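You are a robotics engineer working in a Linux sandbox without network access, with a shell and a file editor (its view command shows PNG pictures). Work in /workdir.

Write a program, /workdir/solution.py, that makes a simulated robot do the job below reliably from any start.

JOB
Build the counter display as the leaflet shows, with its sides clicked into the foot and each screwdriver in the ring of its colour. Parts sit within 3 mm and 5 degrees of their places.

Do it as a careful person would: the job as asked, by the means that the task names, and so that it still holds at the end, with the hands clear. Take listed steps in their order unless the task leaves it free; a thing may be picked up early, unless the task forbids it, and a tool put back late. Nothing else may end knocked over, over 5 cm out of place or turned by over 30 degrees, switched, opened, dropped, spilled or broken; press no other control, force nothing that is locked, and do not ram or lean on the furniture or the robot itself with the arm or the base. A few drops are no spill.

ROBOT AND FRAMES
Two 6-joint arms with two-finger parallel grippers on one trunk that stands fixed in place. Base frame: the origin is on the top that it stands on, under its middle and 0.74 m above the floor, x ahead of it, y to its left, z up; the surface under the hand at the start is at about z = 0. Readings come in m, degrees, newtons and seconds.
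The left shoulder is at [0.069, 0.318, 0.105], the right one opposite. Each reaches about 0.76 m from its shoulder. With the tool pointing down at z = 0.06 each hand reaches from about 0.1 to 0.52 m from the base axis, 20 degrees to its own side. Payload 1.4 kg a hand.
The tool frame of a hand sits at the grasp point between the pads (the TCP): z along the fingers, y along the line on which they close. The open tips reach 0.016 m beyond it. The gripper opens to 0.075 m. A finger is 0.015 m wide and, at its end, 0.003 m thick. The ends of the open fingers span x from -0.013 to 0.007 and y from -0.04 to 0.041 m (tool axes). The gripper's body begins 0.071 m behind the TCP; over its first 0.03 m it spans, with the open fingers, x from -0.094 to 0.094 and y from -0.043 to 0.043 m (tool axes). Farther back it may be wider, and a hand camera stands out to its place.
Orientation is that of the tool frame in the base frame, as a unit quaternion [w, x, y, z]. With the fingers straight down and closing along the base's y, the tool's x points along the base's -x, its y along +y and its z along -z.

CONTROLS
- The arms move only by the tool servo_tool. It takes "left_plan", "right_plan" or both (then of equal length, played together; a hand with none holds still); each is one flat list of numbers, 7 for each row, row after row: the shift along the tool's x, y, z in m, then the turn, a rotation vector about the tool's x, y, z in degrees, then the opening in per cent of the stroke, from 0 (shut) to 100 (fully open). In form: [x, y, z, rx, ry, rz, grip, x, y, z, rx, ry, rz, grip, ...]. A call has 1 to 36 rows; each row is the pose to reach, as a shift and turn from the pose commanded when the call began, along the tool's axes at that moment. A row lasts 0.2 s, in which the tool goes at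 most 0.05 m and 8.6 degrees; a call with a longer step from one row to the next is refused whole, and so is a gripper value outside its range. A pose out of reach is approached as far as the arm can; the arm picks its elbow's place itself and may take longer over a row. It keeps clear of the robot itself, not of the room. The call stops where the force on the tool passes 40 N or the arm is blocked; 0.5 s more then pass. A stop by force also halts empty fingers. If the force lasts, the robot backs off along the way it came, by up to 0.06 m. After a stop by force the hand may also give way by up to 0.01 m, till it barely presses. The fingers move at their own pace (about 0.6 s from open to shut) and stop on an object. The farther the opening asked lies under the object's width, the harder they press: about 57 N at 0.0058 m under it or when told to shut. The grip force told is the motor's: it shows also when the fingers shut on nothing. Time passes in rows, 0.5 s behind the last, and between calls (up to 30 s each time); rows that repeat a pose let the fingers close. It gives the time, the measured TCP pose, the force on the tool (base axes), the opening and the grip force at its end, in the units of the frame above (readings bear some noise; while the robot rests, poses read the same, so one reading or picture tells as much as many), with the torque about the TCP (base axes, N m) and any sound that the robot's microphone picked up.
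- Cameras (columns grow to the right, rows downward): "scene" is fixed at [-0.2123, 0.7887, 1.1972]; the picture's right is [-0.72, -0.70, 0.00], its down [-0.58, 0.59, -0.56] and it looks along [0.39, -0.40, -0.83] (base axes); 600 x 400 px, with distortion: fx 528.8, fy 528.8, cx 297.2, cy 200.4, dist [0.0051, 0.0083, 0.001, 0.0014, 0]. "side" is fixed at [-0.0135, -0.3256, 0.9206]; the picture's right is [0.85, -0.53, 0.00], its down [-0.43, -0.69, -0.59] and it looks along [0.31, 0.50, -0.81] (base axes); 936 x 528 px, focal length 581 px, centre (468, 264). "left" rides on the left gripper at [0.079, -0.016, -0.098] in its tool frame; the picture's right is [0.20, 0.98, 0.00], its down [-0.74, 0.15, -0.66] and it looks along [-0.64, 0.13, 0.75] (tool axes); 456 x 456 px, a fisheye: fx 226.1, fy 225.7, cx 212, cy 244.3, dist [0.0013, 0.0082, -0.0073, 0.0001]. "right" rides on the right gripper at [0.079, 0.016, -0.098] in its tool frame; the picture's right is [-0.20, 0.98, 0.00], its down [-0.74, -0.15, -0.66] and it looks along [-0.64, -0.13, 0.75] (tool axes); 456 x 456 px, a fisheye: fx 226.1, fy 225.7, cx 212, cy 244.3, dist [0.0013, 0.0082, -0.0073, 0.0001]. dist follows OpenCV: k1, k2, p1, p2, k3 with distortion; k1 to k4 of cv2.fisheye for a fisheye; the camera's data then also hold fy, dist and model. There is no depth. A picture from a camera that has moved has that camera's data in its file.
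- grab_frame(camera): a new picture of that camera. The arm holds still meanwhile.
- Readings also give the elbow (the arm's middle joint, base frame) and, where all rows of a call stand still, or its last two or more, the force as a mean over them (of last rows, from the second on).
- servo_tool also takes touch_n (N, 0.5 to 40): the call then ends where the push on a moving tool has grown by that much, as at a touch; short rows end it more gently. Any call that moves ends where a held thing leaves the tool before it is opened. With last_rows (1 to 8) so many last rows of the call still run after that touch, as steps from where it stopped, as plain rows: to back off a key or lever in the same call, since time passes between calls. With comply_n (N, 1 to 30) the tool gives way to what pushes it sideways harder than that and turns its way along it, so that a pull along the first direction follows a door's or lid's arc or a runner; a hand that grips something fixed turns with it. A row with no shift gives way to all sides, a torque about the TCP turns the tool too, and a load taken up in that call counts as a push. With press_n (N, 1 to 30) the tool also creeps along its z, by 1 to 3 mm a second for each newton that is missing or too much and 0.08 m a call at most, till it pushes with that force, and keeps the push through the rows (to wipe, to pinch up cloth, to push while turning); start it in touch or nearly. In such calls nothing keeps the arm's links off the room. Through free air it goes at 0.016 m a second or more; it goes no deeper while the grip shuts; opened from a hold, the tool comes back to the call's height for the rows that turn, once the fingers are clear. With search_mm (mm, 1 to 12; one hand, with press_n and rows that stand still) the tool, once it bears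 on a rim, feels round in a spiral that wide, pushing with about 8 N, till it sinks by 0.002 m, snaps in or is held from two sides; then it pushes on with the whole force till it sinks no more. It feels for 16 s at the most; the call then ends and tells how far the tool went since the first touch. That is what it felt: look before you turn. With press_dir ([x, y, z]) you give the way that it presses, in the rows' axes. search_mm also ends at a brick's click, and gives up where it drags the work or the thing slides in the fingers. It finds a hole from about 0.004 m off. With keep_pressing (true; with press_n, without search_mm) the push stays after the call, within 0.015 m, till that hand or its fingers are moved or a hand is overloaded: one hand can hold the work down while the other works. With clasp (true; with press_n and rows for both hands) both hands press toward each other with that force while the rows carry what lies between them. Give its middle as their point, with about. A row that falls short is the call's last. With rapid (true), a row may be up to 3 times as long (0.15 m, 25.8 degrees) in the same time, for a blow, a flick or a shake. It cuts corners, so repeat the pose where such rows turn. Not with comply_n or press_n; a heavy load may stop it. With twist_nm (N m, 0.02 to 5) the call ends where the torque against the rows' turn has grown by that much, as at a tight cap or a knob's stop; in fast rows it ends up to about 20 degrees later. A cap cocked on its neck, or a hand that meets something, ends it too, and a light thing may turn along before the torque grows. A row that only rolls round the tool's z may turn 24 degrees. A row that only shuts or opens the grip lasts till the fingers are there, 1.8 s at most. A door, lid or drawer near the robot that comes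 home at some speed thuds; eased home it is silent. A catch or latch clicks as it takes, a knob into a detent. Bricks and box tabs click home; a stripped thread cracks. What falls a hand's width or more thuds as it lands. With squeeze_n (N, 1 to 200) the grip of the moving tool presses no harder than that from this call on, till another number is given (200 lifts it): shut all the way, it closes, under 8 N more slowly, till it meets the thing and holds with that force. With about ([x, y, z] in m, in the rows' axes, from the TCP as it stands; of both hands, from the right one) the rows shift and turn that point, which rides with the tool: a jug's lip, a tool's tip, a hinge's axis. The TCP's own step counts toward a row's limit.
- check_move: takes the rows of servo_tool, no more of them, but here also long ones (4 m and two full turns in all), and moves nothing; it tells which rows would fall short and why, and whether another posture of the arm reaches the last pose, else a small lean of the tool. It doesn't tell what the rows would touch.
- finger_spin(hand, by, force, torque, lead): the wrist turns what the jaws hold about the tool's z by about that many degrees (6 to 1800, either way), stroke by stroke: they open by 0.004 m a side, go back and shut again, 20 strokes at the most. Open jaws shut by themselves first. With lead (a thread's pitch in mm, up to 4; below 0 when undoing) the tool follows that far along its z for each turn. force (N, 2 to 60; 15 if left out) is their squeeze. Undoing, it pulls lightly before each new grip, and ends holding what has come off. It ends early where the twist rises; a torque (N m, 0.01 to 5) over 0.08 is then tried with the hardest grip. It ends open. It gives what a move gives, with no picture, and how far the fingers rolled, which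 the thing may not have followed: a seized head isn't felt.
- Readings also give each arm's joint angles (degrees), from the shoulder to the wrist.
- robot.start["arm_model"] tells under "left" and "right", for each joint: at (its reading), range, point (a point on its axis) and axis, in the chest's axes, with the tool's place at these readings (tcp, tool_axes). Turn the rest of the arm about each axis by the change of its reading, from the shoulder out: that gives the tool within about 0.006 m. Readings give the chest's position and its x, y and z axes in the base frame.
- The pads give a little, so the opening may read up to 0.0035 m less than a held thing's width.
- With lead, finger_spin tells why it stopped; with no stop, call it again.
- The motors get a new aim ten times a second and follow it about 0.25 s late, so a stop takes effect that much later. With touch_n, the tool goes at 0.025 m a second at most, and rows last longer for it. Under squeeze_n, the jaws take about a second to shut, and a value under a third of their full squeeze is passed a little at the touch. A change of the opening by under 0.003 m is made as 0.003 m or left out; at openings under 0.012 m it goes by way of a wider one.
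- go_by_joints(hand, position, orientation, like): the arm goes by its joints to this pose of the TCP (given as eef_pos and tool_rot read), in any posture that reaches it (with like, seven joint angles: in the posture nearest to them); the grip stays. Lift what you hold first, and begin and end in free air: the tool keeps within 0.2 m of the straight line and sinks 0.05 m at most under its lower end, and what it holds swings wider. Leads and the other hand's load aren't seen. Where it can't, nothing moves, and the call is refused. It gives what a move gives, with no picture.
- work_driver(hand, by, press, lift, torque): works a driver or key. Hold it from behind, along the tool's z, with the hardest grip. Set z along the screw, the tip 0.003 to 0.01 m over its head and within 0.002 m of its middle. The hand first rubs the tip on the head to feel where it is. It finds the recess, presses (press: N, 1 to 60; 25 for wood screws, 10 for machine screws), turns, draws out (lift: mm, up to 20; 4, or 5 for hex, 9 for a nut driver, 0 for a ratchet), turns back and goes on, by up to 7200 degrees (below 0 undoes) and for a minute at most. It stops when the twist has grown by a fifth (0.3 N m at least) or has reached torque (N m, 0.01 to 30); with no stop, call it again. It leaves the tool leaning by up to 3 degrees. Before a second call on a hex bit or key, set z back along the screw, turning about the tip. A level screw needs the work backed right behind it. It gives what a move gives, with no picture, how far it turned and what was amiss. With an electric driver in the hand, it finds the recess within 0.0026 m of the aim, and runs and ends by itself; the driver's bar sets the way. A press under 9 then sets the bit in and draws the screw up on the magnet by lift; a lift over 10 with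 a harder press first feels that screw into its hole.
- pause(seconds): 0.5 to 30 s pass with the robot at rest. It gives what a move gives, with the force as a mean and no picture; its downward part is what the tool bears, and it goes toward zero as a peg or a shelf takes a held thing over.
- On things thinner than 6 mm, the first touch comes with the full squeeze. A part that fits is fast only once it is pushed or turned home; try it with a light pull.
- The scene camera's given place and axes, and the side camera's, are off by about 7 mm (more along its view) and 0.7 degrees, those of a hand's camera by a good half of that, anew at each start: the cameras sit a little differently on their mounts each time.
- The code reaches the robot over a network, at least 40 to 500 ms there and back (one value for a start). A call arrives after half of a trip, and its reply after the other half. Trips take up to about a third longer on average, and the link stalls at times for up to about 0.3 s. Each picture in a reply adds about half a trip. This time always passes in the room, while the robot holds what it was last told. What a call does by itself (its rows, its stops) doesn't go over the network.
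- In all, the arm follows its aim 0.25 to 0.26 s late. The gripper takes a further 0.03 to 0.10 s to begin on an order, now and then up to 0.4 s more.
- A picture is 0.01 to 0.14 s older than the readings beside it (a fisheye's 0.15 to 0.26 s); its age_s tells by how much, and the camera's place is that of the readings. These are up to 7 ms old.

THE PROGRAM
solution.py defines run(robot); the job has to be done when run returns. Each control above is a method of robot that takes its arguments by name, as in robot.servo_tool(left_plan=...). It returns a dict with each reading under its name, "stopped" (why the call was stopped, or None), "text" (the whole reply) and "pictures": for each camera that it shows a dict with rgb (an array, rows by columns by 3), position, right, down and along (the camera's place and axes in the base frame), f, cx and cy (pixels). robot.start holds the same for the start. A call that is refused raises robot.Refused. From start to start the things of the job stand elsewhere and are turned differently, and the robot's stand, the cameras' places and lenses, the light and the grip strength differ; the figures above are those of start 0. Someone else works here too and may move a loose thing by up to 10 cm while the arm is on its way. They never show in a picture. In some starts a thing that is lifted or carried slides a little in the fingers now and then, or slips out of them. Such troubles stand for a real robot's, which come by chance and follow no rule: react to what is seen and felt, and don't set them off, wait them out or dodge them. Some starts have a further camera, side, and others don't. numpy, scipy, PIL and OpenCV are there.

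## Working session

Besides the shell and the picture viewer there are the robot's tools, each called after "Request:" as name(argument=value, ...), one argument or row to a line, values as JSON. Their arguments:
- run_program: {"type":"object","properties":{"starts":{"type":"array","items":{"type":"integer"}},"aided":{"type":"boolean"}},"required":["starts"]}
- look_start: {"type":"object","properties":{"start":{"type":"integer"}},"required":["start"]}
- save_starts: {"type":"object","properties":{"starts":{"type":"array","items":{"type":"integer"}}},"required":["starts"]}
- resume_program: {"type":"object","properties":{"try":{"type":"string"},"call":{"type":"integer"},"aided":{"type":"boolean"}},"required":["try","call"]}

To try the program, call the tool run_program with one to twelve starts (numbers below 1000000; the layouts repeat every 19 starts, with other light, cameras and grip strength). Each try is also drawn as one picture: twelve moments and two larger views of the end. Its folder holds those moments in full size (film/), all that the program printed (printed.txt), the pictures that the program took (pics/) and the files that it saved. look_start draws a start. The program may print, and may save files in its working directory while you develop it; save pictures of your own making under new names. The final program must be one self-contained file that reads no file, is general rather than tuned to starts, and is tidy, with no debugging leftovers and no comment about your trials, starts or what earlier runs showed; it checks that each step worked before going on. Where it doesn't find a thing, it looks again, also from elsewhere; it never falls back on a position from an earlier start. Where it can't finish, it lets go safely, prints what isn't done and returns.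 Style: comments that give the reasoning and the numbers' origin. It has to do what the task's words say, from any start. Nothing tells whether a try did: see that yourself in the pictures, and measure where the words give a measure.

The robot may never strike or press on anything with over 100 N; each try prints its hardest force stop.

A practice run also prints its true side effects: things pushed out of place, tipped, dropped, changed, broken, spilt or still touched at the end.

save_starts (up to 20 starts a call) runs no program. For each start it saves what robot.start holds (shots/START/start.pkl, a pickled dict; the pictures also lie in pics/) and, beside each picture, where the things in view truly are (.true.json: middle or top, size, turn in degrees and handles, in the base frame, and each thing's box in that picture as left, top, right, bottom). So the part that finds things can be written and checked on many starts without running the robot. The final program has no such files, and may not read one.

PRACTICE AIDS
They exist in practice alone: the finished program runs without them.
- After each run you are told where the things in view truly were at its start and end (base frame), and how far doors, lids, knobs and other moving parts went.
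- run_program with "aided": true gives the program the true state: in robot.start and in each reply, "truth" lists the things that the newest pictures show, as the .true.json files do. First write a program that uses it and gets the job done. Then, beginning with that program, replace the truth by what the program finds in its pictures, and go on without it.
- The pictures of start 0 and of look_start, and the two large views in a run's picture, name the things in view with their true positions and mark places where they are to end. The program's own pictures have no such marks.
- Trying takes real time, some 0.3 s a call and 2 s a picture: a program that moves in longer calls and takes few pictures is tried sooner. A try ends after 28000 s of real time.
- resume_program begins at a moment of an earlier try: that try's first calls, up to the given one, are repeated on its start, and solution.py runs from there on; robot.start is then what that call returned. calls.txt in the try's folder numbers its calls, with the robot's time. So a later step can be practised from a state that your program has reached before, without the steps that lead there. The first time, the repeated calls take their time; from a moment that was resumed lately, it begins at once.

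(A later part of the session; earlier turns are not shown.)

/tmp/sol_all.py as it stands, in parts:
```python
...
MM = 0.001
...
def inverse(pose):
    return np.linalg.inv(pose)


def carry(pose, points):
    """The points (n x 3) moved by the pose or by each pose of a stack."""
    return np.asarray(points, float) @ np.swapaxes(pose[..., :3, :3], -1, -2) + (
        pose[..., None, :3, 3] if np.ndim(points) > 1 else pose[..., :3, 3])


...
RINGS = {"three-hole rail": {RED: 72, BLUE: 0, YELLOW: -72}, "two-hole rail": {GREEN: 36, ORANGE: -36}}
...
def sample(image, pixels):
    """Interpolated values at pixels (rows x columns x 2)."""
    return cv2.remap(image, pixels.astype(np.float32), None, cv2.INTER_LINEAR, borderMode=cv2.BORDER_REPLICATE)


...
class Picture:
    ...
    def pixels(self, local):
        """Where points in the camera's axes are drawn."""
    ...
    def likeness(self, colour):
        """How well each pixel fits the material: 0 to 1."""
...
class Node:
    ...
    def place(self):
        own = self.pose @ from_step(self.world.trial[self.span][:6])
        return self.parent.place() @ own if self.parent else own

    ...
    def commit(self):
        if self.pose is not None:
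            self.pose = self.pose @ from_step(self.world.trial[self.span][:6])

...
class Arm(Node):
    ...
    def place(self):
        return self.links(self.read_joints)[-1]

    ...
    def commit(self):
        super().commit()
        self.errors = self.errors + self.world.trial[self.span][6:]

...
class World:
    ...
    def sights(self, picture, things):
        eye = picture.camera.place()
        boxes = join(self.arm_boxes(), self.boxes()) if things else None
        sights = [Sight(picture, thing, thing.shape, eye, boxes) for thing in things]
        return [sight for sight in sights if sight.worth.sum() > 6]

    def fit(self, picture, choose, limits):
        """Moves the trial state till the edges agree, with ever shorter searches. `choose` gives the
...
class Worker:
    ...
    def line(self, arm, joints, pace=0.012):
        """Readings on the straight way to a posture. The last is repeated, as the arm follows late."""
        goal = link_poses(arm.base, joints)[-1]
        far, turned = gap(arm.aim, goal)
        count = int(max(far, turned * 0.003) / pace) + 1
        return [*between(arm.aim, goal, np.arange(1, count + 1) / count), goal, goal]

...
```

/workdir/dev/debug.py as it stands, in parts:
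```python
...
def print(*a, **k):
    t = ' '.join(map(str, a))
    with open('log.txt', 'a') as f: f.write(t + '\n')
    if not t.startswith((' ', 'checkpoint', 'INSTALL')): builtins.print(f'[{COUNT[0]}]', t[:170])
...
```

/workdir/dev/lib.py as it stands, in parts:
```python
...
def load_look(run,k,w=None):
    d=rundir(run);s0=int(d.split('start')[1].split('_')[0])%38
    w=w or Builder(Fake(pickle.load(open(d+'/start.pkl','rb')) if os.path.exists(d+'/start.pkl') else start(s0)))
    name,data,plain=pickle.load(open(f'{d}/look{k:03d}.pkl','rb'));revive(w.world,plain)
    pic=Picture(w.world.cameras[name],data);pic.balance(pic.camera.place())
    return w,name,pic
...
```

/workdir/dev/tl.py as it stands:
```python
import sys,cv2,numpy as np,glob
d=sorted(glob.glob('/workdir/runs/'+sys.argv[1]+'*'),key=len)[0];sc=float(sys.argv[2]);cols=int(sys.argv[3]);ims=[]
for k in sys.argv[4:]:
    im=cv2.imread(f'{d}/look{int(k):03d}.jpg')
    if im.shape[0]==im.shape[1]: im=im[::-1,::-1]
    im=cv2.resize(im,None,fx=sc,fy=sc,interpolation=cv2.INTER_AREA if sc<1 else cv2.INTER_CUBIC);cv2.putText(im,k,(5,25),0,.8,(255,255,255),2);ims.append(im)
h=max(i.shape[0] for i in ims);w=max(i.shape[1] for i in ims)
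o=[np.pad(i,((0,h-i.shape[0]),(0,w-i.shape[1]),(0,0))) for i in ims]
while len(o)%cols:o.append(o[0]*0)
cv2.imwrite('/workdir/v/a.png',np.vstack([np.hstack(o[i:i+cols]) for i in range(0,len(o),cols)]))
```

View /workdir/v/a.png

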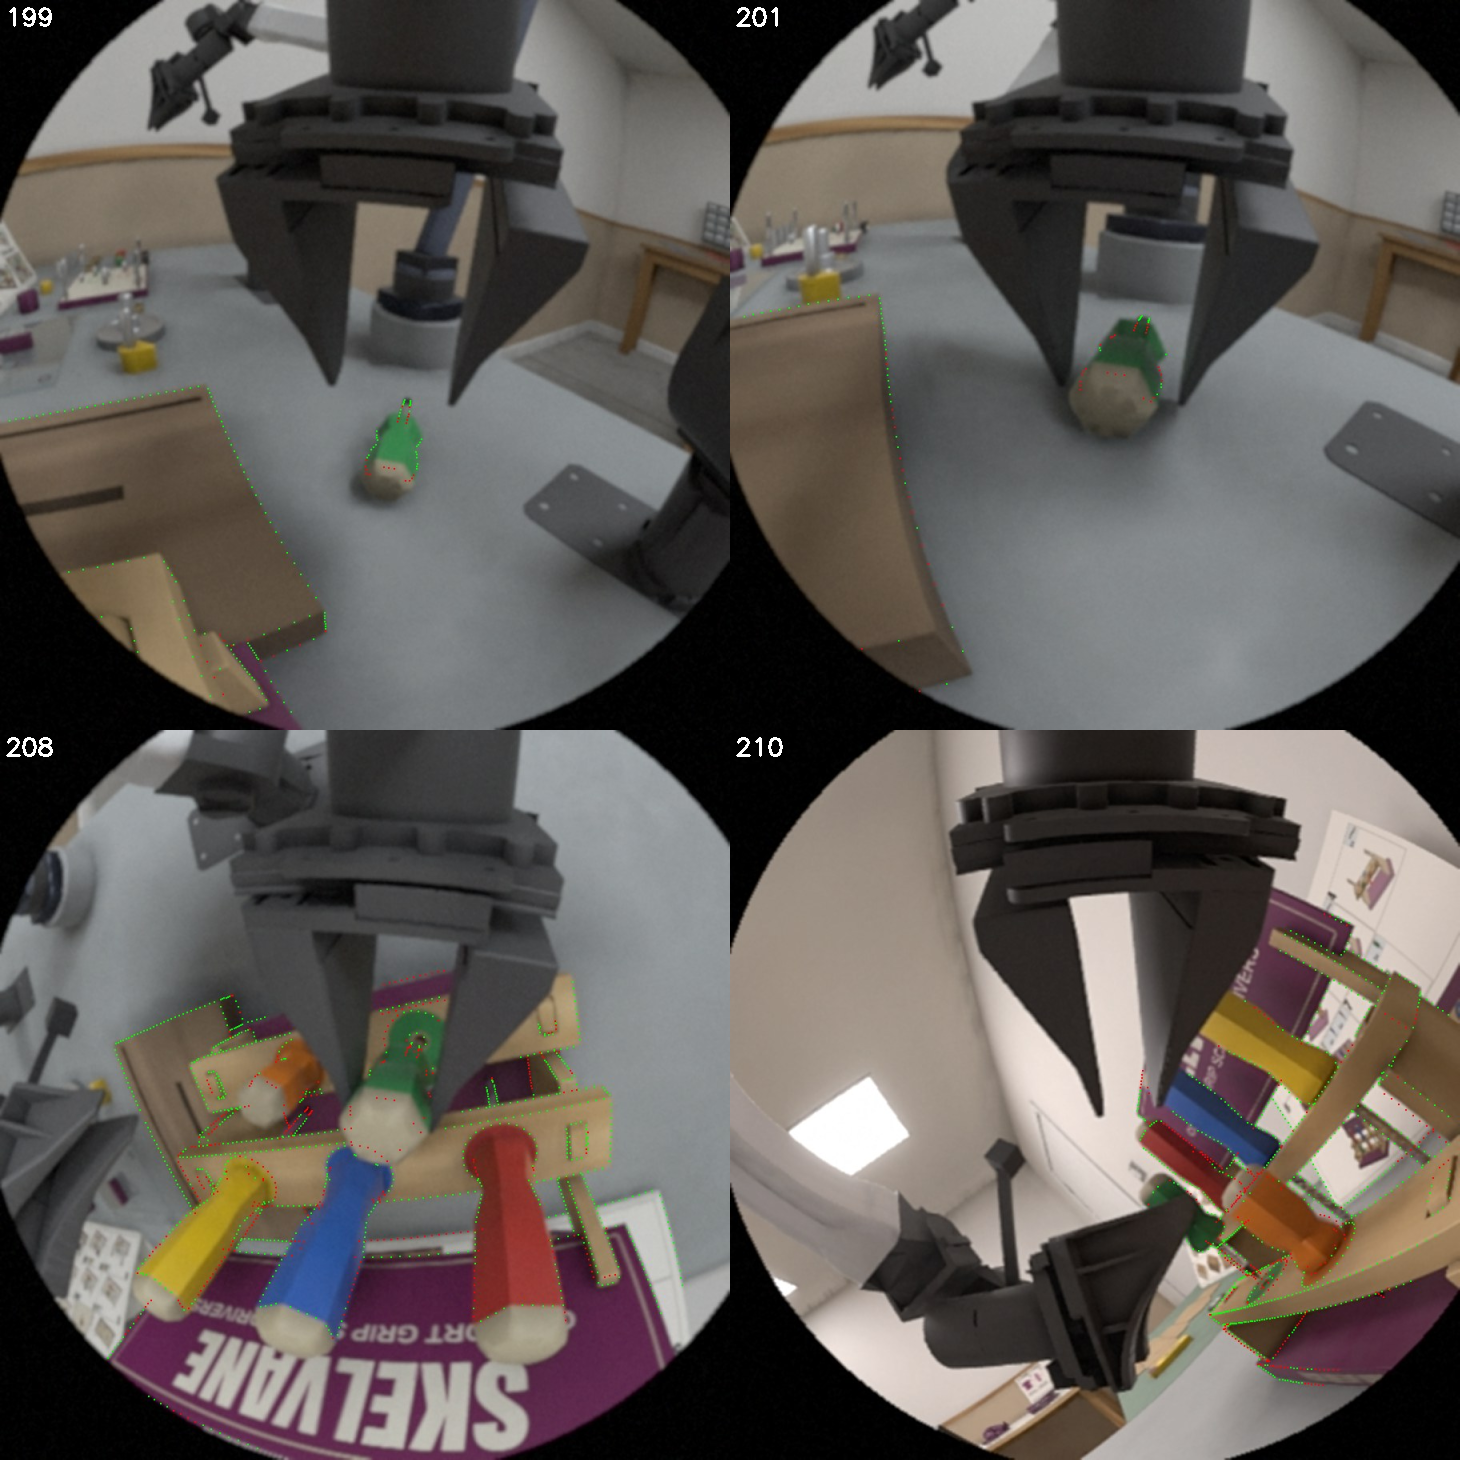

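```bash
cd /workdir; python3 - <<'E'
import cv2, numpy as np
a=cv2.imread('runs/024_start2/look208.jpg')[280:720,120:780]; b=cv2.imread('runs/024_start2/look210.jpg')[380:820,250:910]
cv2.imwrite('v/a.png', cv2.resize(np.vstack([a,b]),None,fx=1.6,fy=1.6,interpolation=cv2.INTER_CUBIC))
E
grep -h "PICK.*driver" runs/024_start*/log.txt runs/023_start1/log.txt runs/020*/log.txt| cut -c1-110 | sort | uniq -c | sort -k3,3 -k1,1nr | head -70
```

```text
      5  PICK blue driver left at [ 7.  0. 58.] z [-0.94  0.   -0.34] x [-0.34  0.    0.94]
      2  PICK blue driver left at [ 7.  0. 58.] z [-0.84  0.   -0.54] x [-0.54  0.    0.84]
      2  PICK blue driver left at [ 7.  0. 58.] z [-0.94  0.   -0.34] x [ 0.34 -0.   -0.94]
      1  PICK blue driver left at [ 7.  0. 74.] z [-0.89  0.   -0.45] x [ 0.45 -0.   -0.89]
      3  PICK green driver left at [ 7.  0. 34.] z [-0.94  0.   -0.34] x [ 0.34 -0.   -0.94]
      2  PICK green driver left at [ 7.  0. 34.] z [-0.84  0.   -0.54] x [ 0.54 -0.   -0.84]
      1  PICK green driver left at [ 6.  0. 34.] z [-0.98  0.   -0.17] x [ 0.17 -0.   -0.98]
      1  PICK green driver left at [ 7.  0. 34.] z [-0.89  0.   -0.45] x [ 0.45 -0.   -0.89]
      1  PICK green driver left at [ 7.  0. 34.] z [-0.89  0.   -0.45] x [-0.45  0.    0.89]
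      2  PICK orange driver left at [ 6.  0. 34.] z [-0.98  0.    0.17] x [-0.17 -0.   -0.98]
      2  PICK orange driver left at [ 6.  0. 34.] z [-0.98  0.   -0.17] x [ 0.17 -0.   -0.98]
      2  PICK orange driver left at [ 7.  0. 34.] z [-0.94  0.   -0.34] x [ 0.34 -0.   -0.94]
      1  PICK orange driver left at [ 5.  0. 34.] z [-1.  0.  0.] x [-0. -0. -1.]
      1  PICK orange driver left at [ 7.  0. 34.] z [-0.84  0.   -0.54] x [ 0.54 -0.   -0.84]
      1  PICK orange driver left at [ 7.  0. 34.] z [-0.89  0.   -0.45] x [ 0.45 -0.   -0.89]
      1  PICK orange driver right at [ 7.  0. 34.] z [-0.84  0.    0.54] x [-0.54 -0.   -0.84]
      1  PICK orange driver right at [ 7.  0. 34.] z [-0.94  0.   -0.34] x [ 0.34 -0.   -0.94]
      3  PICK red driver left at [ 7.  0. 58.] z [-0.94  0.   -0.34] x [-0.34  0.    0.94]
      2  PICK red driver left at [ 7.  0. 58.] z [-0.89  0.   -0.45] x [-0.45  0.    0.89]
      1  PICK red driver left at [ 7.  0. 58.] z [-0.84  0.   -0.54] x [-0.54  0.    0.84]
      1  PICK red driver left at [ 7.  0. 58.] z [-0.89  0.   -0.45] x [ 0.45 -0.   -0.89]
      1  PICK red driver left at [ 7.  0. 58.] z [-0.94  0.   -0.34] x [ 0.34 -0.   -0.94]
      1  PICK red driver right at [12. -3. 74.] z [-0.92  0.21 -0.34] x [ 0.33 -0.08 -0.94]
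      6  PICK yellow driver right at [ 7.  0. 58.] z [-0.84  0.   -0.54] x [-0.54  0.    0.84]
      5  PICK yellow driver left at [ 7.  0. 58.] z [-0.94  0.   -0.34] x [ 0.34 -0.   -0.94]
      1  PICK yellow driver left at [ 6.  0. 58.] z [-0.98  0.   -0.17] x [-0.17  0.    0.98]
      1  PICK yellow driver left at [ 7.  0. 58.] z [-0.84  0.   -0.54] x [-0.54  0.    0.84]
      1  PICK yellow driver left at [ 7.  0. 58.] z [-0.89  0.   -0.45] x [-0.45  0.    0.89]
      1  PICK yellow driver left at [ 7.  0. 58.] z [-0.94  0.   -0.34] x [-0.34  0.    0.94]
      1  PICK yellow driver left at [12.  3. 58.] z [-0.92 -0.21 -0.34] x [-0.33 -0.08  0.94]
      1  PICK yellow driver right at [ 7.  0. 58.] z [-0.89  0.   -0.45] x [-0.45  0.    0.89]
      1  PICK yellow driver right at [12. -3. 58.] z [-0.87  0.2  -0.45] x [ 0.44 -0.1  -0.89]
```

View /workdir/v/a.png

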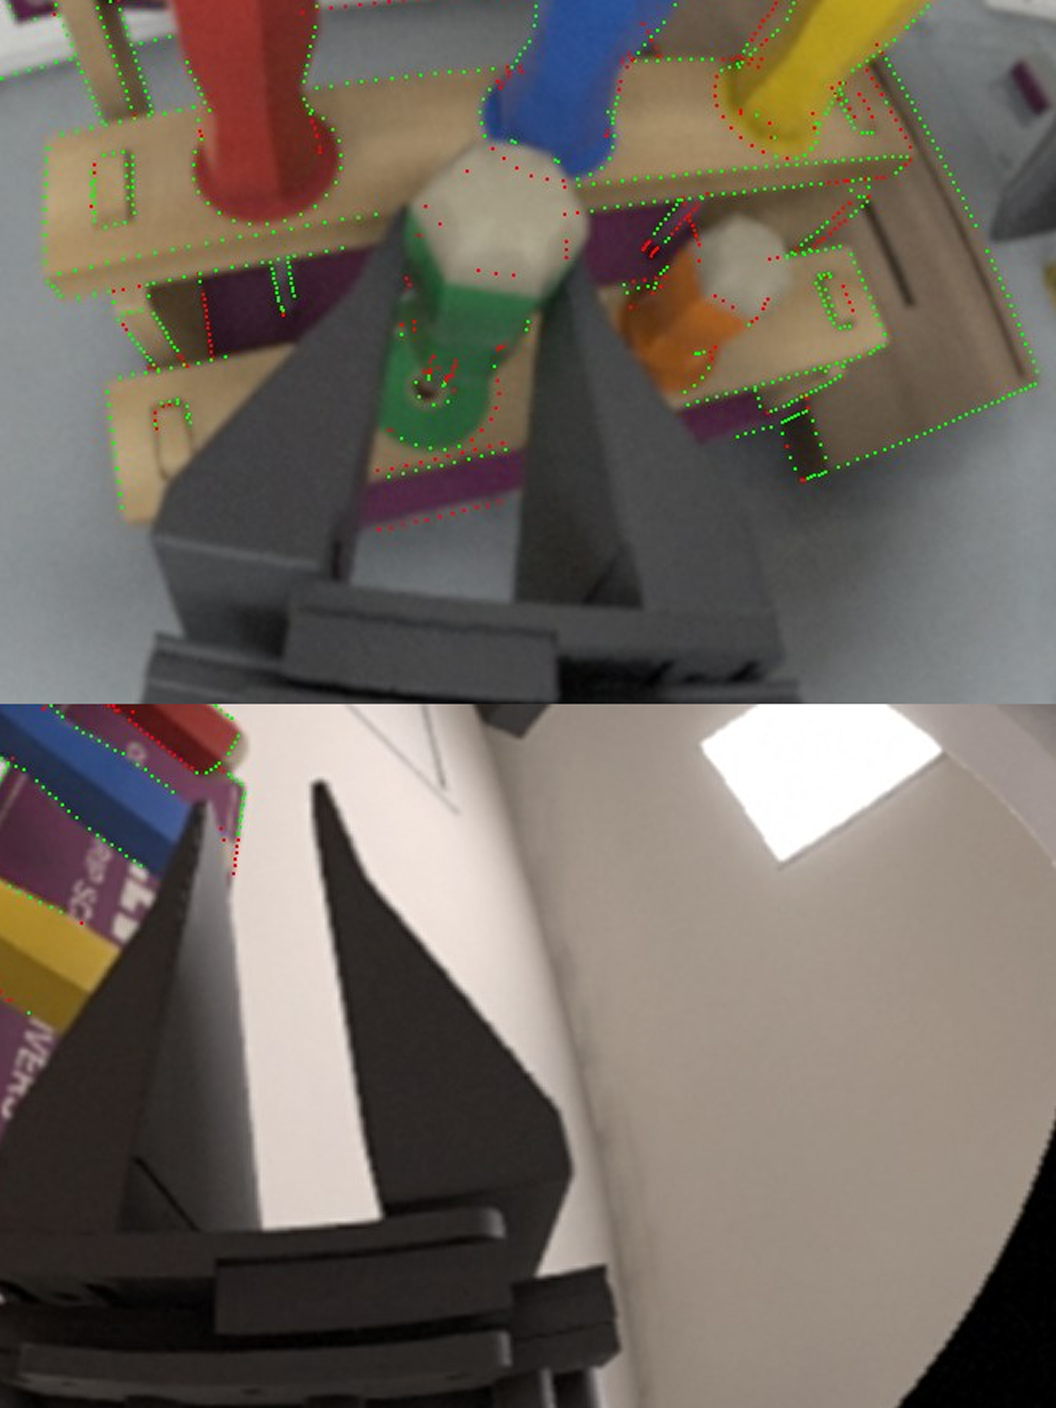

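```bash
cd /workdir; awk '/INSTALL two-hole/{f=1} f' runs/024_start5/log.txt | cut -c1-170 | head -30; ls /workdir/tries 2>/dev/null | tail -3; ls /workdir; ls runs/024_start5 | grep -v look
```

```text
INSTALL two-hole rail t 588.7 call 286
 PICK two-hole rail left at [  0. -15.  23.] z [-0.   -0.09 -1.  ] x [-0.   -1.    0.09]
  look 87 left c292 t609 [ 0.7  0.2  0.8 -0.   0.  -0.1] foot:0.52/31 rest:0.96/26 first:1.00/8 two:0.86/221 blue:0.70/17 red:0.77/18 green:0.96/12
  look 88 left c295 t614 [ 1.3 -0.5  0.3  0.1 -0.   0. ] rest:0.95/22 first:1.00/12 three:1.00/12 two:0.82/223 blue:0.74/14 red:0.55/8 green:0.81/11
Trying again, as the left arm was held up.
INSTALL two-hole rail t 622.4 call 299
 PICK two-hole rail left at [  0. -15.  23.] z [-0.   -0.09 -1.  ] x [-0.   -1.    0.09]
  look 89 left c302 t626 [-0.3  0.1 -0.2 -0.1 -0.2  0.1] foot:0.51/29 rest:1.00/23 first:0.76/23 two:0.87/227 blue:0.77/18 red:0.80/19 green:0.96/13
  look 90 left c305 t631 [ 0.9 -0.1  0.4  0.   0.1 -0.1] red:0.35/7 rest:0.95/23 first:1.00/12 three:1.00/11 two:0.83/224 blue:0.81/11 green:0.85/11
Trying again, as the left arm was held up.
INSTALL two-hole rail t 639.2 call 309
 PICK two-hole rail left at [  0. -15.  23.] z [-0.   -0.09 -1.  ] x [-0.   -1.    0.09]
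  look 91 left c312 t642 [-0.3  0.1 -0.1 -0.1 -0.2  0.1] foot:0.53/30 rest:1.00/23 first:0.83/20 two:0.87/224 blue:0.74/17 red:0.80/19 green:1.00/11
  look 92 left c315 t648 [ 0.6  0.   0.5  0.1 -0.  -0.2] red:0.39/8 rest:0.95/22 first:0.94/13 three:1.00/12 two:0.81/223 blue:0.78/14 green:0.71/10
Trying again, as the left arm was held up.
INSTALL two-hole rail t 656.5 call 319
 PICK two-hole rail left at [  0. -15.  23.] z [-0.   -0.09 -1.  ] x [-0.   -1.    0.09]
  look 93 left c322 t660 [-0.1  0.4 -0.2  0.  -0.   0. ] foot:0.51/26 rest:1.00/22 first:1.00/15 two:0.84/224 blue:0.76/17 red:0.80/18 green:1.00/10
  look 94 left c325 t665 [ 0.6 -0.1  0.   0.1 -0.1 -0. ] red:0.43/9 rest:1.00/21 first:1.00/15 three:1.00/12 two:0.83/223 blue:0.81/14 green:0.81/11
Trying again, as the left arm was held up.
INSTALL two-hole rail t 672.9 call 329
 PICK two-hole rail left at [  0. -15.  23.] z [-0.   -0.09 -1.  ] x [-0.   -1.    0.09]
  look 95 left c332 t676 [-0.1 -0.2 -0.5 -0.1 -0.   0.1] foot:0.65/27 rest:1.00/23 first:0.73/24 two:0.85/224 blue:0.78/17 red:0.78/19 green:0.96/12
  look 96 left c335 t681 [ 0.4 -0.1  0.5  0.   0.1 -0. ] red:0.42/8 rest:0.97/22 first:1.00/12 three:1.00/11 two:0.83/224 blue:0.78/15 green:0.74/12
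Trying again, as the left arm was held up.
INSTALL two-hole rail t 689.7 call 339
 PICK two-hole rail left at [  0. -15.  23.] z [-0.   -0.09 -1.  ] x [-0.   -1.    0.09]
  look 97 left c342 t693 [-0.3 -0.1 -0.4  0.  -0.2  0.1] foot:0.51/27 rest:1.00/22 first:0.86/20 two:0.87/226 blue:0.81/17 red:0.81/19 green:1.00/12
  look 98 left c344 t697 [ 0.9 -0.1  0.3 -0.   0.1 -0. ] red:0.41/8 rest:0.98/23 first:1.00/11 three:1.00/11 two:0.81/225 blue:0.75/14 green:0.89/10
Stopped, as the left arm was held up.
dev
pics
runs
shots
solution.py
src
start0
v
calls.txt
film
film.png
first.ck
first_above.ck
foot.ck
front.ck
log.txt
pics
printed.txt
second.ck
second_above.ck
solution.py
start.pkl
three.ck
three_above.ck
```

```bash
cd /workdir; sed -n 292,300p runs/024_start5/calls.txt | cut -c1-700; python3 dev/tl.py 024_start5 0.7 2 87 88
```

```text
292 609.5 s grab_frame
293 613.0 s servo_tool
294 614.5 s servo_tool
295 614.9 s grab_frame
296 616.8 s servo_tool
297 618.8 s servo_tool
298 620.9 s servo_tool
299 622.4 s servo_tool
300 623.8 s servo_tool
```

View /workdir/v/a.png

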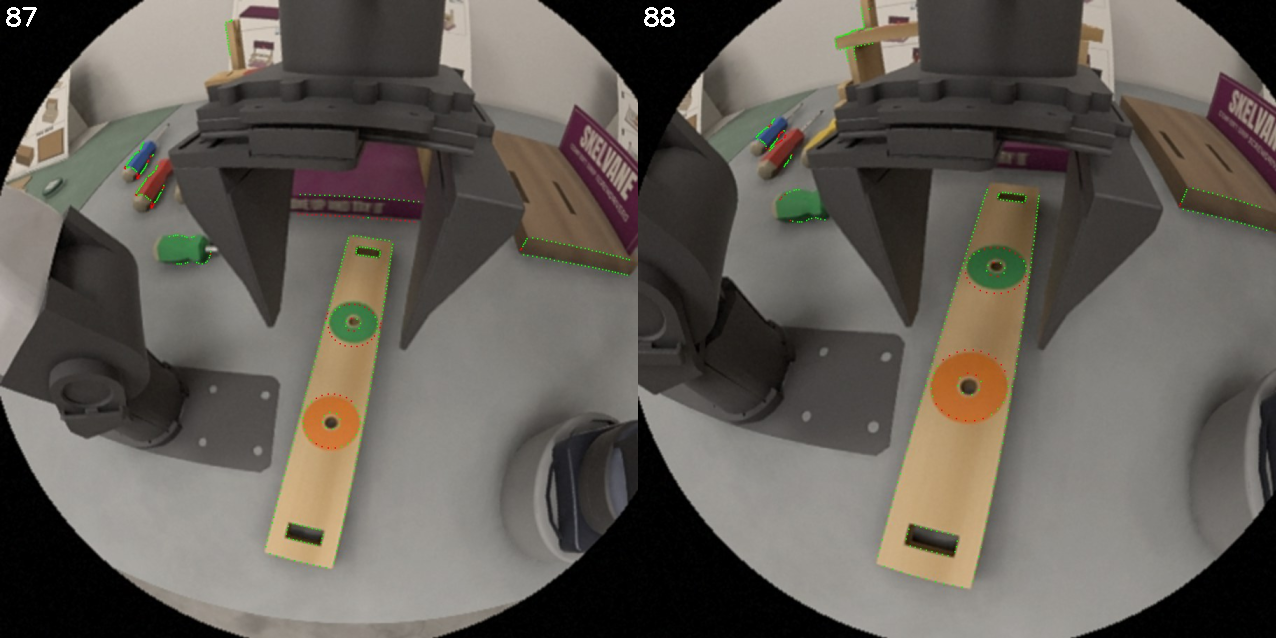

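```bash
cd /workdir/dev; cat lib.py | head -60; cat > t50.py <<'E'
from lib import *
import re,glob
out=[]
for run in sorted(glob.glob('/workdir/runs/024_*'))+['/workdir/runs/023_start1','/workdir/runs/020_start0','/workdir/runs/020_start9']:
    L=open(run+'/log.txt').read()
    for name,key in (('two-hole rail','two'),('three-hole rail','three')):
        c=[(int(m.group(2)),int(m.group(1))) for m in re.finditer(r'look (\d+) .* '+key+r':(?:0\.[7-9]\d|1\.00)/(\d+)',L)]
        c=sorted(c,reverse=True)[:2]
        for _,k in c:
            try: w,pic=load_look(run.split('/')[-1],k)[:2]
            except Exception as e: print(run,e); continue
            wd=w.world if hasattr(w,'world') else w
            t=wd.things[name]
            s,cov=wd.fit(pic,lambda: wd.sights(pic,[t]),(10,7,5,3,2,2)); wd.commit(cov)
            X,Y=np.meshgrid(np.arange(-20,20.1,.25),np.arange(-128,128.1,.25))
            P=np.stack([X,Y,X*0+14],-1)*MM
            px=pic.pixels(carry(inverse(pic.camera.place())@t.place(),P.reshape(-1,3))).reshape(X.shape+(2,))
            res=[]
            for col,y in RINGS[name].items():
                m=sample(pic.likeness(col),px)*(np.abs(Y-y)<26)
                res.append((y,round(float((m*X).sum()/m.sum()),1),round(float((m*Y).sum()/m.sum()),1),round(float(np.sqrt(m.sum()/16/np.pi+30)),1)))
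            print(run[14:],key,k,res)
E
python3 t50.py
```

```text
import time,glob,pickle,json,sys,os
src=''.join(open(f).read()+'\n\n' for f in sorted(glob.glob('/workdir/src/*.py')))
open('/tmp/sol_all.py','w').write(src)
exec(compile(src,'/tmp/sol_all.py','exec'))
np.set_printoptions(precision=2,suppress=True,linewidth=170)
def start(s): return pickle.load(open(f'/workdir/shots/{s}/start.pkl','rb'))
def truth(s):
    out=[]
    for k in (s,(s+19)%38):
        for f in sorted(glob.glob(f'/workdir/shots/{k}/pics/*.true.json')):
            if k!=s and False: continue
            for t in json.load(open(f))['things']:
                if not any(o['name']==t['name'] and np.abs(np.subtract(o['centre'],t['centre'])).max()<.02 for o in out): out.append(t)
        break
    return out
def true_poses(tr):
    P={};sides=[]
    for t in tr:
        n=t['name'];c=np.array(t['centre']);y=t['yaw']
        if n=='display foot': P['foot']=shift(c[0],c[1],0)@turn(2,y+90)
        elif n.endswith('rail'): P[n]=shift(c[0],c[1],c[2]-.007)@turn(2,y+90)
        elif n=='slotted panel rest': P['rest']=shift(c[0],c[1],0)@turn(2,y+90)
        elif n=='display sign': P['sign']=shift(c[0],c[1],c[2]-.055)@turn(2,y+90)
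        elif n=='stepped display side': sides.append(shift(c[0],c[1],c[2]-.076)@turn(2,y+90))
        elif n.endswith('screwdriver') and n.split()[0]+' driver' in DRIVERS and t['size'][2] in (.096,.2):
            st='stubby' in n
            # tip heading = yaw-90
            P[n.split()[0]+' driver']=shift(c[0],c[1],.0125)@turn(2,y-90)@turn(1,-90)@shift(z=-.008 if st else 0)
    sides.sort(key=lambda p:-p[1,3])
    for n,p in zip(('first side','second side'),sides): P[n]=p
    return P
def draw(picture,sights,scale=2,gamma=.8):
    im=(255*(picture.data['rgb']/255.)**gamma).astype('uint8')[...,::-1]
    im=cv2.resize(im,None,fx=scale,fy=scale,interpolation=cv2.INTER_CUBIC)
    eye=picture.camera.place()
    for s in sights:
        px,_=s.project(eye)
        ok=np.ones(len(px),bool)
        if hasattr(s,'found'): ok=(np.abs(((s.found-px)*s.normals).sum(1))<1.2)&(s.clear>.2)
        for p,o in zip(px,ok):
            q=((p+.5)*scale-.5).round().astype(int)
            if 0<=q[0]<im.shape[1] and 0<=q[1]<im.shape[0]: im[q[1],q[0]]=(0,255,0) if o else (0,0,255); 
            if scale>=2 and 0<=q[0]<im.shape[1]-1 and 0<=q[1]<im.shape[0]-1: im[q[1]:q[1]+2,q[0]:q[0]+2]=im[q[1],q[0]]
    return im
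def tile(ims,cols,out):
    h=max(i.shape[0] for i in ims);w=max(i.shape[1] for i in ims)
    o=[np.pad(i,((0,h-i.shape[0]),(0,w-i.shape[1]),(0,0))) for i in ims]
    while len(o)%cols:o.append(o[0]*0)
    cv2.imwrite(out,np.vstack([np.hstack(o[i:i+cols]) for i in range(0,len(o),cols)]))
def truth(s):
    out=[]
    for k in (s%19,s%19+19):
        for f in sorted(glob.glob(f'/workdir/shots/{k}/pics/*.true.json')):
            for t in json.load(open(f))['things']:
                if not any(o['name']==t['name'] and np.abs(np.subtract(o['centre'],t['centre'])).max()<.03 for o in out): out.append(t)
    return out
def revive(world, plain):
    world.restore(([{k: (world.nodes[v[1]] if isinstance(v, tuple) and v[0] == 'node' else v) for k, v in d.items()} for d in plain[0]], plain[1].astype(float)))
def mmdeg(T): return to_step(T) * [1e3, 1e3, 1e3, 57.3, 57.3, 57.3]
class Fake:Traceback (most recent call last):
  File "/workdir/dev/t50.py", line 14, in <module>
    s,cov=wd.fit(pic,lambda: wd.sights(pic,[t]),(10,7,5,3,2,2)); wd.commit(cov)
          ~~~~~~^^^^^^^^^^^^^^^^^^^^^^^^^^^^^^^^^^^^^^^^^^^^^^^
  File "/tmp/sol_all.py", line 907, in fit
    camera, cover, sights = picture.camera, self.cover, []
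                            ^^^^^^^^^^^^^^
AttributeError: 'str' object has no attribute 'camera'
```

```bash
cd /workdir/dev; sed -n '60,90p' lib.py
```

```text
class Fake:
    def __init__(s,st): s.start=st
def rundir(run): return sorted(glob.glob('/workdir/runs/'+run+'*'),key=len)[0]
def load_look(run,k,w=None):
    d=rundir(run);s0=int(d.split('start')[1].split('_')[0])%38
    w=w or Builder(Fake(pickle.load(open(d+'/start.pkl','rb')) if os.path.exists(d+'/start.pkl') else start(s0)))
    name,data,plain=pickle.load(open(f'{d}/look{k:03d}.pkl','rb'));revive(w.world,plain)
    pic=Picture(w.world.cameras[name],data);pic.balance(pic.camera.place())
    return w,name,pic
def _follow(self, read):
    self.read = read; self.read_joints = solve_joints(self.base, read)[0]; self.aim = read
Arm.follow = _follow
def load_ck(run,name):
    d=rundir(run);w=Builder(Fake(pickle.load(open(d+'/start.pkl','rb'))))
    plain,w.grips,w.world.breadth=pickle.load(open(f'{d}/{name}.ck','rb'));revive(w.world,plain)
    return w
```

```bash
cd /workdir/dev; sed -i "s/try: w,pic=load_look(run.split('\/')\[-1\],k)\[:2\]/try: w,_,pic=load_look(run.split('\/')[-1],k)/" t50.py; python3 t50.py
```

```text
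024_start10 two 13 [(36, 0.1, 38.4, 17.3), (-36, 0.3, -40.9, 12.4)]
024_start10 two 12 [(36, 0.1, 38.5, 17.3), (-36, 0.3, -40.8, 12.4)]
024_start10 three 98 [(72, 0.2, 72.2, 17.9), (0, 0.1, -0.1, 17.2), (-72, -0.5, -72.6, 17.6)]
024_start10 three 96 [(72, 0.2, 72.6, 17.8), (0, 0.2, 0.1, 17.2), (-72, -0.0, -72.3, 17.9)]
024_start18 two 79 [(36, 0.0, 37.7, 16.7), (-36, 0.7, -39.2, 17.6)]
024_start18 two 80 [(36, 0.0, 37.5, 17.0), (-36, -0.2, -40.2, 17.7)]
024_start18 three 113 [(72, 0.2, 72.2, 17.3), (0, 0.1, -0.0, 16.2), (-72, 0.5, -72.2, 18.0)]
024_start18 three 112 [(72, 0.2, 72.2, 17.3), (0, 0.1, 0.0, 16.2), (-72, 0.5, -72.1, 18.0)]
024_start2 two 188 [(36, 0.1, 36.3, 16.6), (-36, 1.3, -41.1, 15.6)]
024_start2 two 185 [(36, 0.1, 38.4, 16.6), (-36, 2.9, -40.3, 13.7)]
024_start2 three 131 [(72, 0.4, 72.6, 17.3), (0, 0.1, 0.4, 16.2), (-72, 0.4, -72.0, 17.9)]
024_start2 three 130 [(72, 0.4, 72.6, 17.4), (0, 0.1, 0.5, 16.2), (-72, 0.5, -72.0, 18.0)]
024_start4 two 12 [(36, 0.4, 36.3, 17.5), (-36, 0.9, -42.4, 16.6)]
024_start4 two 47 [(36, 0.1, 38.3, 17.0), (-36, 0.2, -37.6, 18.2)]
024_start4 three 35 [(72, -0.0, 72.1, 16.9), (0, -0.1, 0.1, 17.3), (-72, 0.1, -71.8, 17.8)]
024_start4 three 21 [(72, 0.2, 72.3, 17.9), (0, 0.3, -0.1, 16.9), (-72, -0.0, -72.2, 18.1)]
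024_start5 two 89 [(36, 0.0, 38.8, 16.5), (-36, 0.1, -39.4, 16.0)]
024_start5 two 97 [(36, 0.0, 38.7, 16.5), (-36, 0.2, -39.4, 16.0)]
024_start5 three 76 [(72, 0.0, 72.2, 17.4), (0, 0.0, -0.2, 16.8), (-72, 0.2, -72.1, 17.4)]
024_start5 three 22 [(72, 0.2, 71.9, 17.5), (0, -0.0, 0.1, 15.9), (-72, -0.1, -72.2, 18.1)]
024_start6 two 173 [(36, -0.2, 37.2, 16.5), (-36, 2.7, -42.7, 18.9)]
024_start6 two 13 [(36, -0.2, 38.4, 16.7), (-36, -1.7, -41.3, 10.8)]
024_start6 three 87 [(72, 0.1, 72.4, 17.2), (0, 0.2, 0.2, 17.0), (-72, 0.3, -71.9, 17.9)]
024_start6 three 86 [(72, 0.0, 72.3, 17.3), (0, 0.1, 0.1, 17.0), (-72, 0.2, -72.0, 18.0)]
024_start7 two 141 [(36, 0.3, 36.3, 16.8), (-36, 2.3, -43.9, 16.1)]
024_start7 two 144 [(36, 0.3, 36.6, 16.7), (-36, 1.1, -43.5, 16.2)]
024_start7 three 72 [(72, 0.2, 72.2, 17.6), (0, -0.0, 0.1, 16.9), (-72, 0.1, -72.1, 17.8)]
024_start7 three 70 [(72, 0.3, 72.1, 17.6), (0, 0.0, 0.1, 16.9), (-72, 0.2, -72.1, 17.9)]
024_start8 two 52 [(36, -0.0, 38.5, 16.9), (-36, 0.2, -37.2, 18.0)]
024_start8 two 51 [(36, 0.0, 38.5, 16.9), (-36, 0.3, -37.5, 17.9)]
024_start8 three 40 [(72, -0.0, 72.1, 17.2), (0, -0.0, 0.2, 17.1), (-72, -0.0, -71.2, 17.9)]
024_start8 three 22 [(72, 0.2, 72.0, 17.8), (0, 0.4, -0.0, 16.3), (-72, 0.1, -72.2, 18.1)]
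023_start1 two 154 [(36, -0.4, 38.1, 15.9), (-36, 0.1, -38.4, 18.8)]
023_start1 two 152 [(36, -0.2, 38.2, 16.4), (-36, 0.5, -38.6, 17.7)]
023_start1 three 93 [(72, 0.2, 72.2, 17.2), (0, -0.2, 0.1, 16.9), (-72, 0.0, -72.1, 18.0)]
023_start1 three 92 [(72, 0.2, 72.4, 17.3), (0, -0.1, 0.3, 16.9), (-72, 0.1, -72.1, 17.9)]
020_start0 two 248 [(36, -0.6, 36.2, 15.9), (-36, 0.7, -37.1, 14.4)]
020_start0 two 228 [(36, -0.1, 36.7, 15.7), (-36, 0.7, -39.6, 18.3)]
020_start0 three 140 [(72, 0.3, 72.2, 17.4), (0, 0.2, -0.0, 16.8), (-72, 0.4, -72.3, 18.0)]
020_start0 three 139 [(72, 0.4, 72.2, 17.3), (0, 0.1, -0.1, 16.8), (-72, 0.3, -72.2, 18.1)]
020_start9 two 178 [(36, -0.5, 37.6, 15.9), (-36, -0.2, -39.1, 18.7)]
020_start9 two 180 [(36, -0.8, 36.4, 15.5), (-36, -1.8, -40.2, 17.5)]
020_start9 three 155 [(72, 0.0, 72.1, 17.1), (0, 2.1, 0.3, 18.4), (-72, 2.2, -73.7, 19.7)]
020_start9 three 153 [(72, -0.1, 71.9, 17.1), (0, 2.1, 0.2, 18.4), (-72, 2.2, -73.8, 19.7)]
```

```bash
cd /workdir/dev; cat > t51.py <<'E'
from lib import *
ims=[]
for run,k,name in [('024_start5',89,0),('024_start5',90,0),('024_start8',52,0),('024_start10',13,0),('024_start4',47,0),('024_start18',79,0),('024_start5',76,1),('024_start7',72,1),('024_start4',35,1)]:
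    name=['two-hole rail','three-hole rail'][name]
    w,_,pic=load_look(run,k); wd=w.world; t=wd.things[name]
    s,cov=wd.fit(pic,lambda: wd.sights(pic,[t]),(10,7,5,3,2,2)); wd.commit(cov)
    Y,X=np.meshgrid(np.arange(-135,135.1,.2),np.arange(-24,24.1,.2))
    P=np.stack([X,Y,X*0+14],-1)*MM
    px=pic.pixels(carry(inverse(pic.camera.place())@t.place(),P.reshape(-1,3))).reshape(X.shape+(2,))
    im=sample(pic.rgb,px); res=[]
    for col,y in RINGS[name].items():
        ch=sample(pic.tones,px)
        row=ch[(np.abs(X[:,0])<3)].mean(0); g=np.linalg.norm(np.gradient(cv2.GaussianBlur(row[None],(9,1),2)[0],axis=0),axis=1); y0=Y[0]
        e=[y0[np.argmax(g*(np.abs(y0-(y+d))<5))] for d in (-18,18)]
        res.append((round(float(np.mean(e)),1),round(float(e[1]-e[0]),1)))
    print(run,k,res)
    im=im.astype('uint8')[...,::-1].copy()
    for y in (-128,-120,-100,-72,-38.5,0,38.5,72,100,120,128): cv2.line(im,(int((y+135)*5),0),(int((y+135)*5),240),(255,255,0),1)
    ims.append(im[::2] if False else im)
cv2.imwrite('/workdir/v/a.png',cv2.resize(np.vstack(ims[:3]+ims[4:5]+ims[6:7]),None,fx=.85,fy=.85))
E
python3 t51.py
```

```text
024_start5 89 [(39.0, 35.2), (-37.2, 35.6)]
024_start5 90 [(38.7, 35.0), (-37.3, 35.4)]
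024_start8 52 [(38.8, 35.2), (-37.5, 35.8)]
024_start10 13 [(38.4, 35.6), (-38.0, 35.6)]
024_start4 47 [(38.6, 35.6), (-37.8, 35.6)]
024_start18 79 [(37.7, 35.0), (-38.4, 34.4)]
024_start5 76 [(72.4, 35.2), (-0.1, 35.0), (-72.1, 34.6)]
024_start7 72 [(72.0, 35.2), (-0.0, 35.2), (-72.2, 34.4)]
024_start4 35 [(72.1, 35.4), (0.1, 35.0), (-71.6, 33.6)]
```

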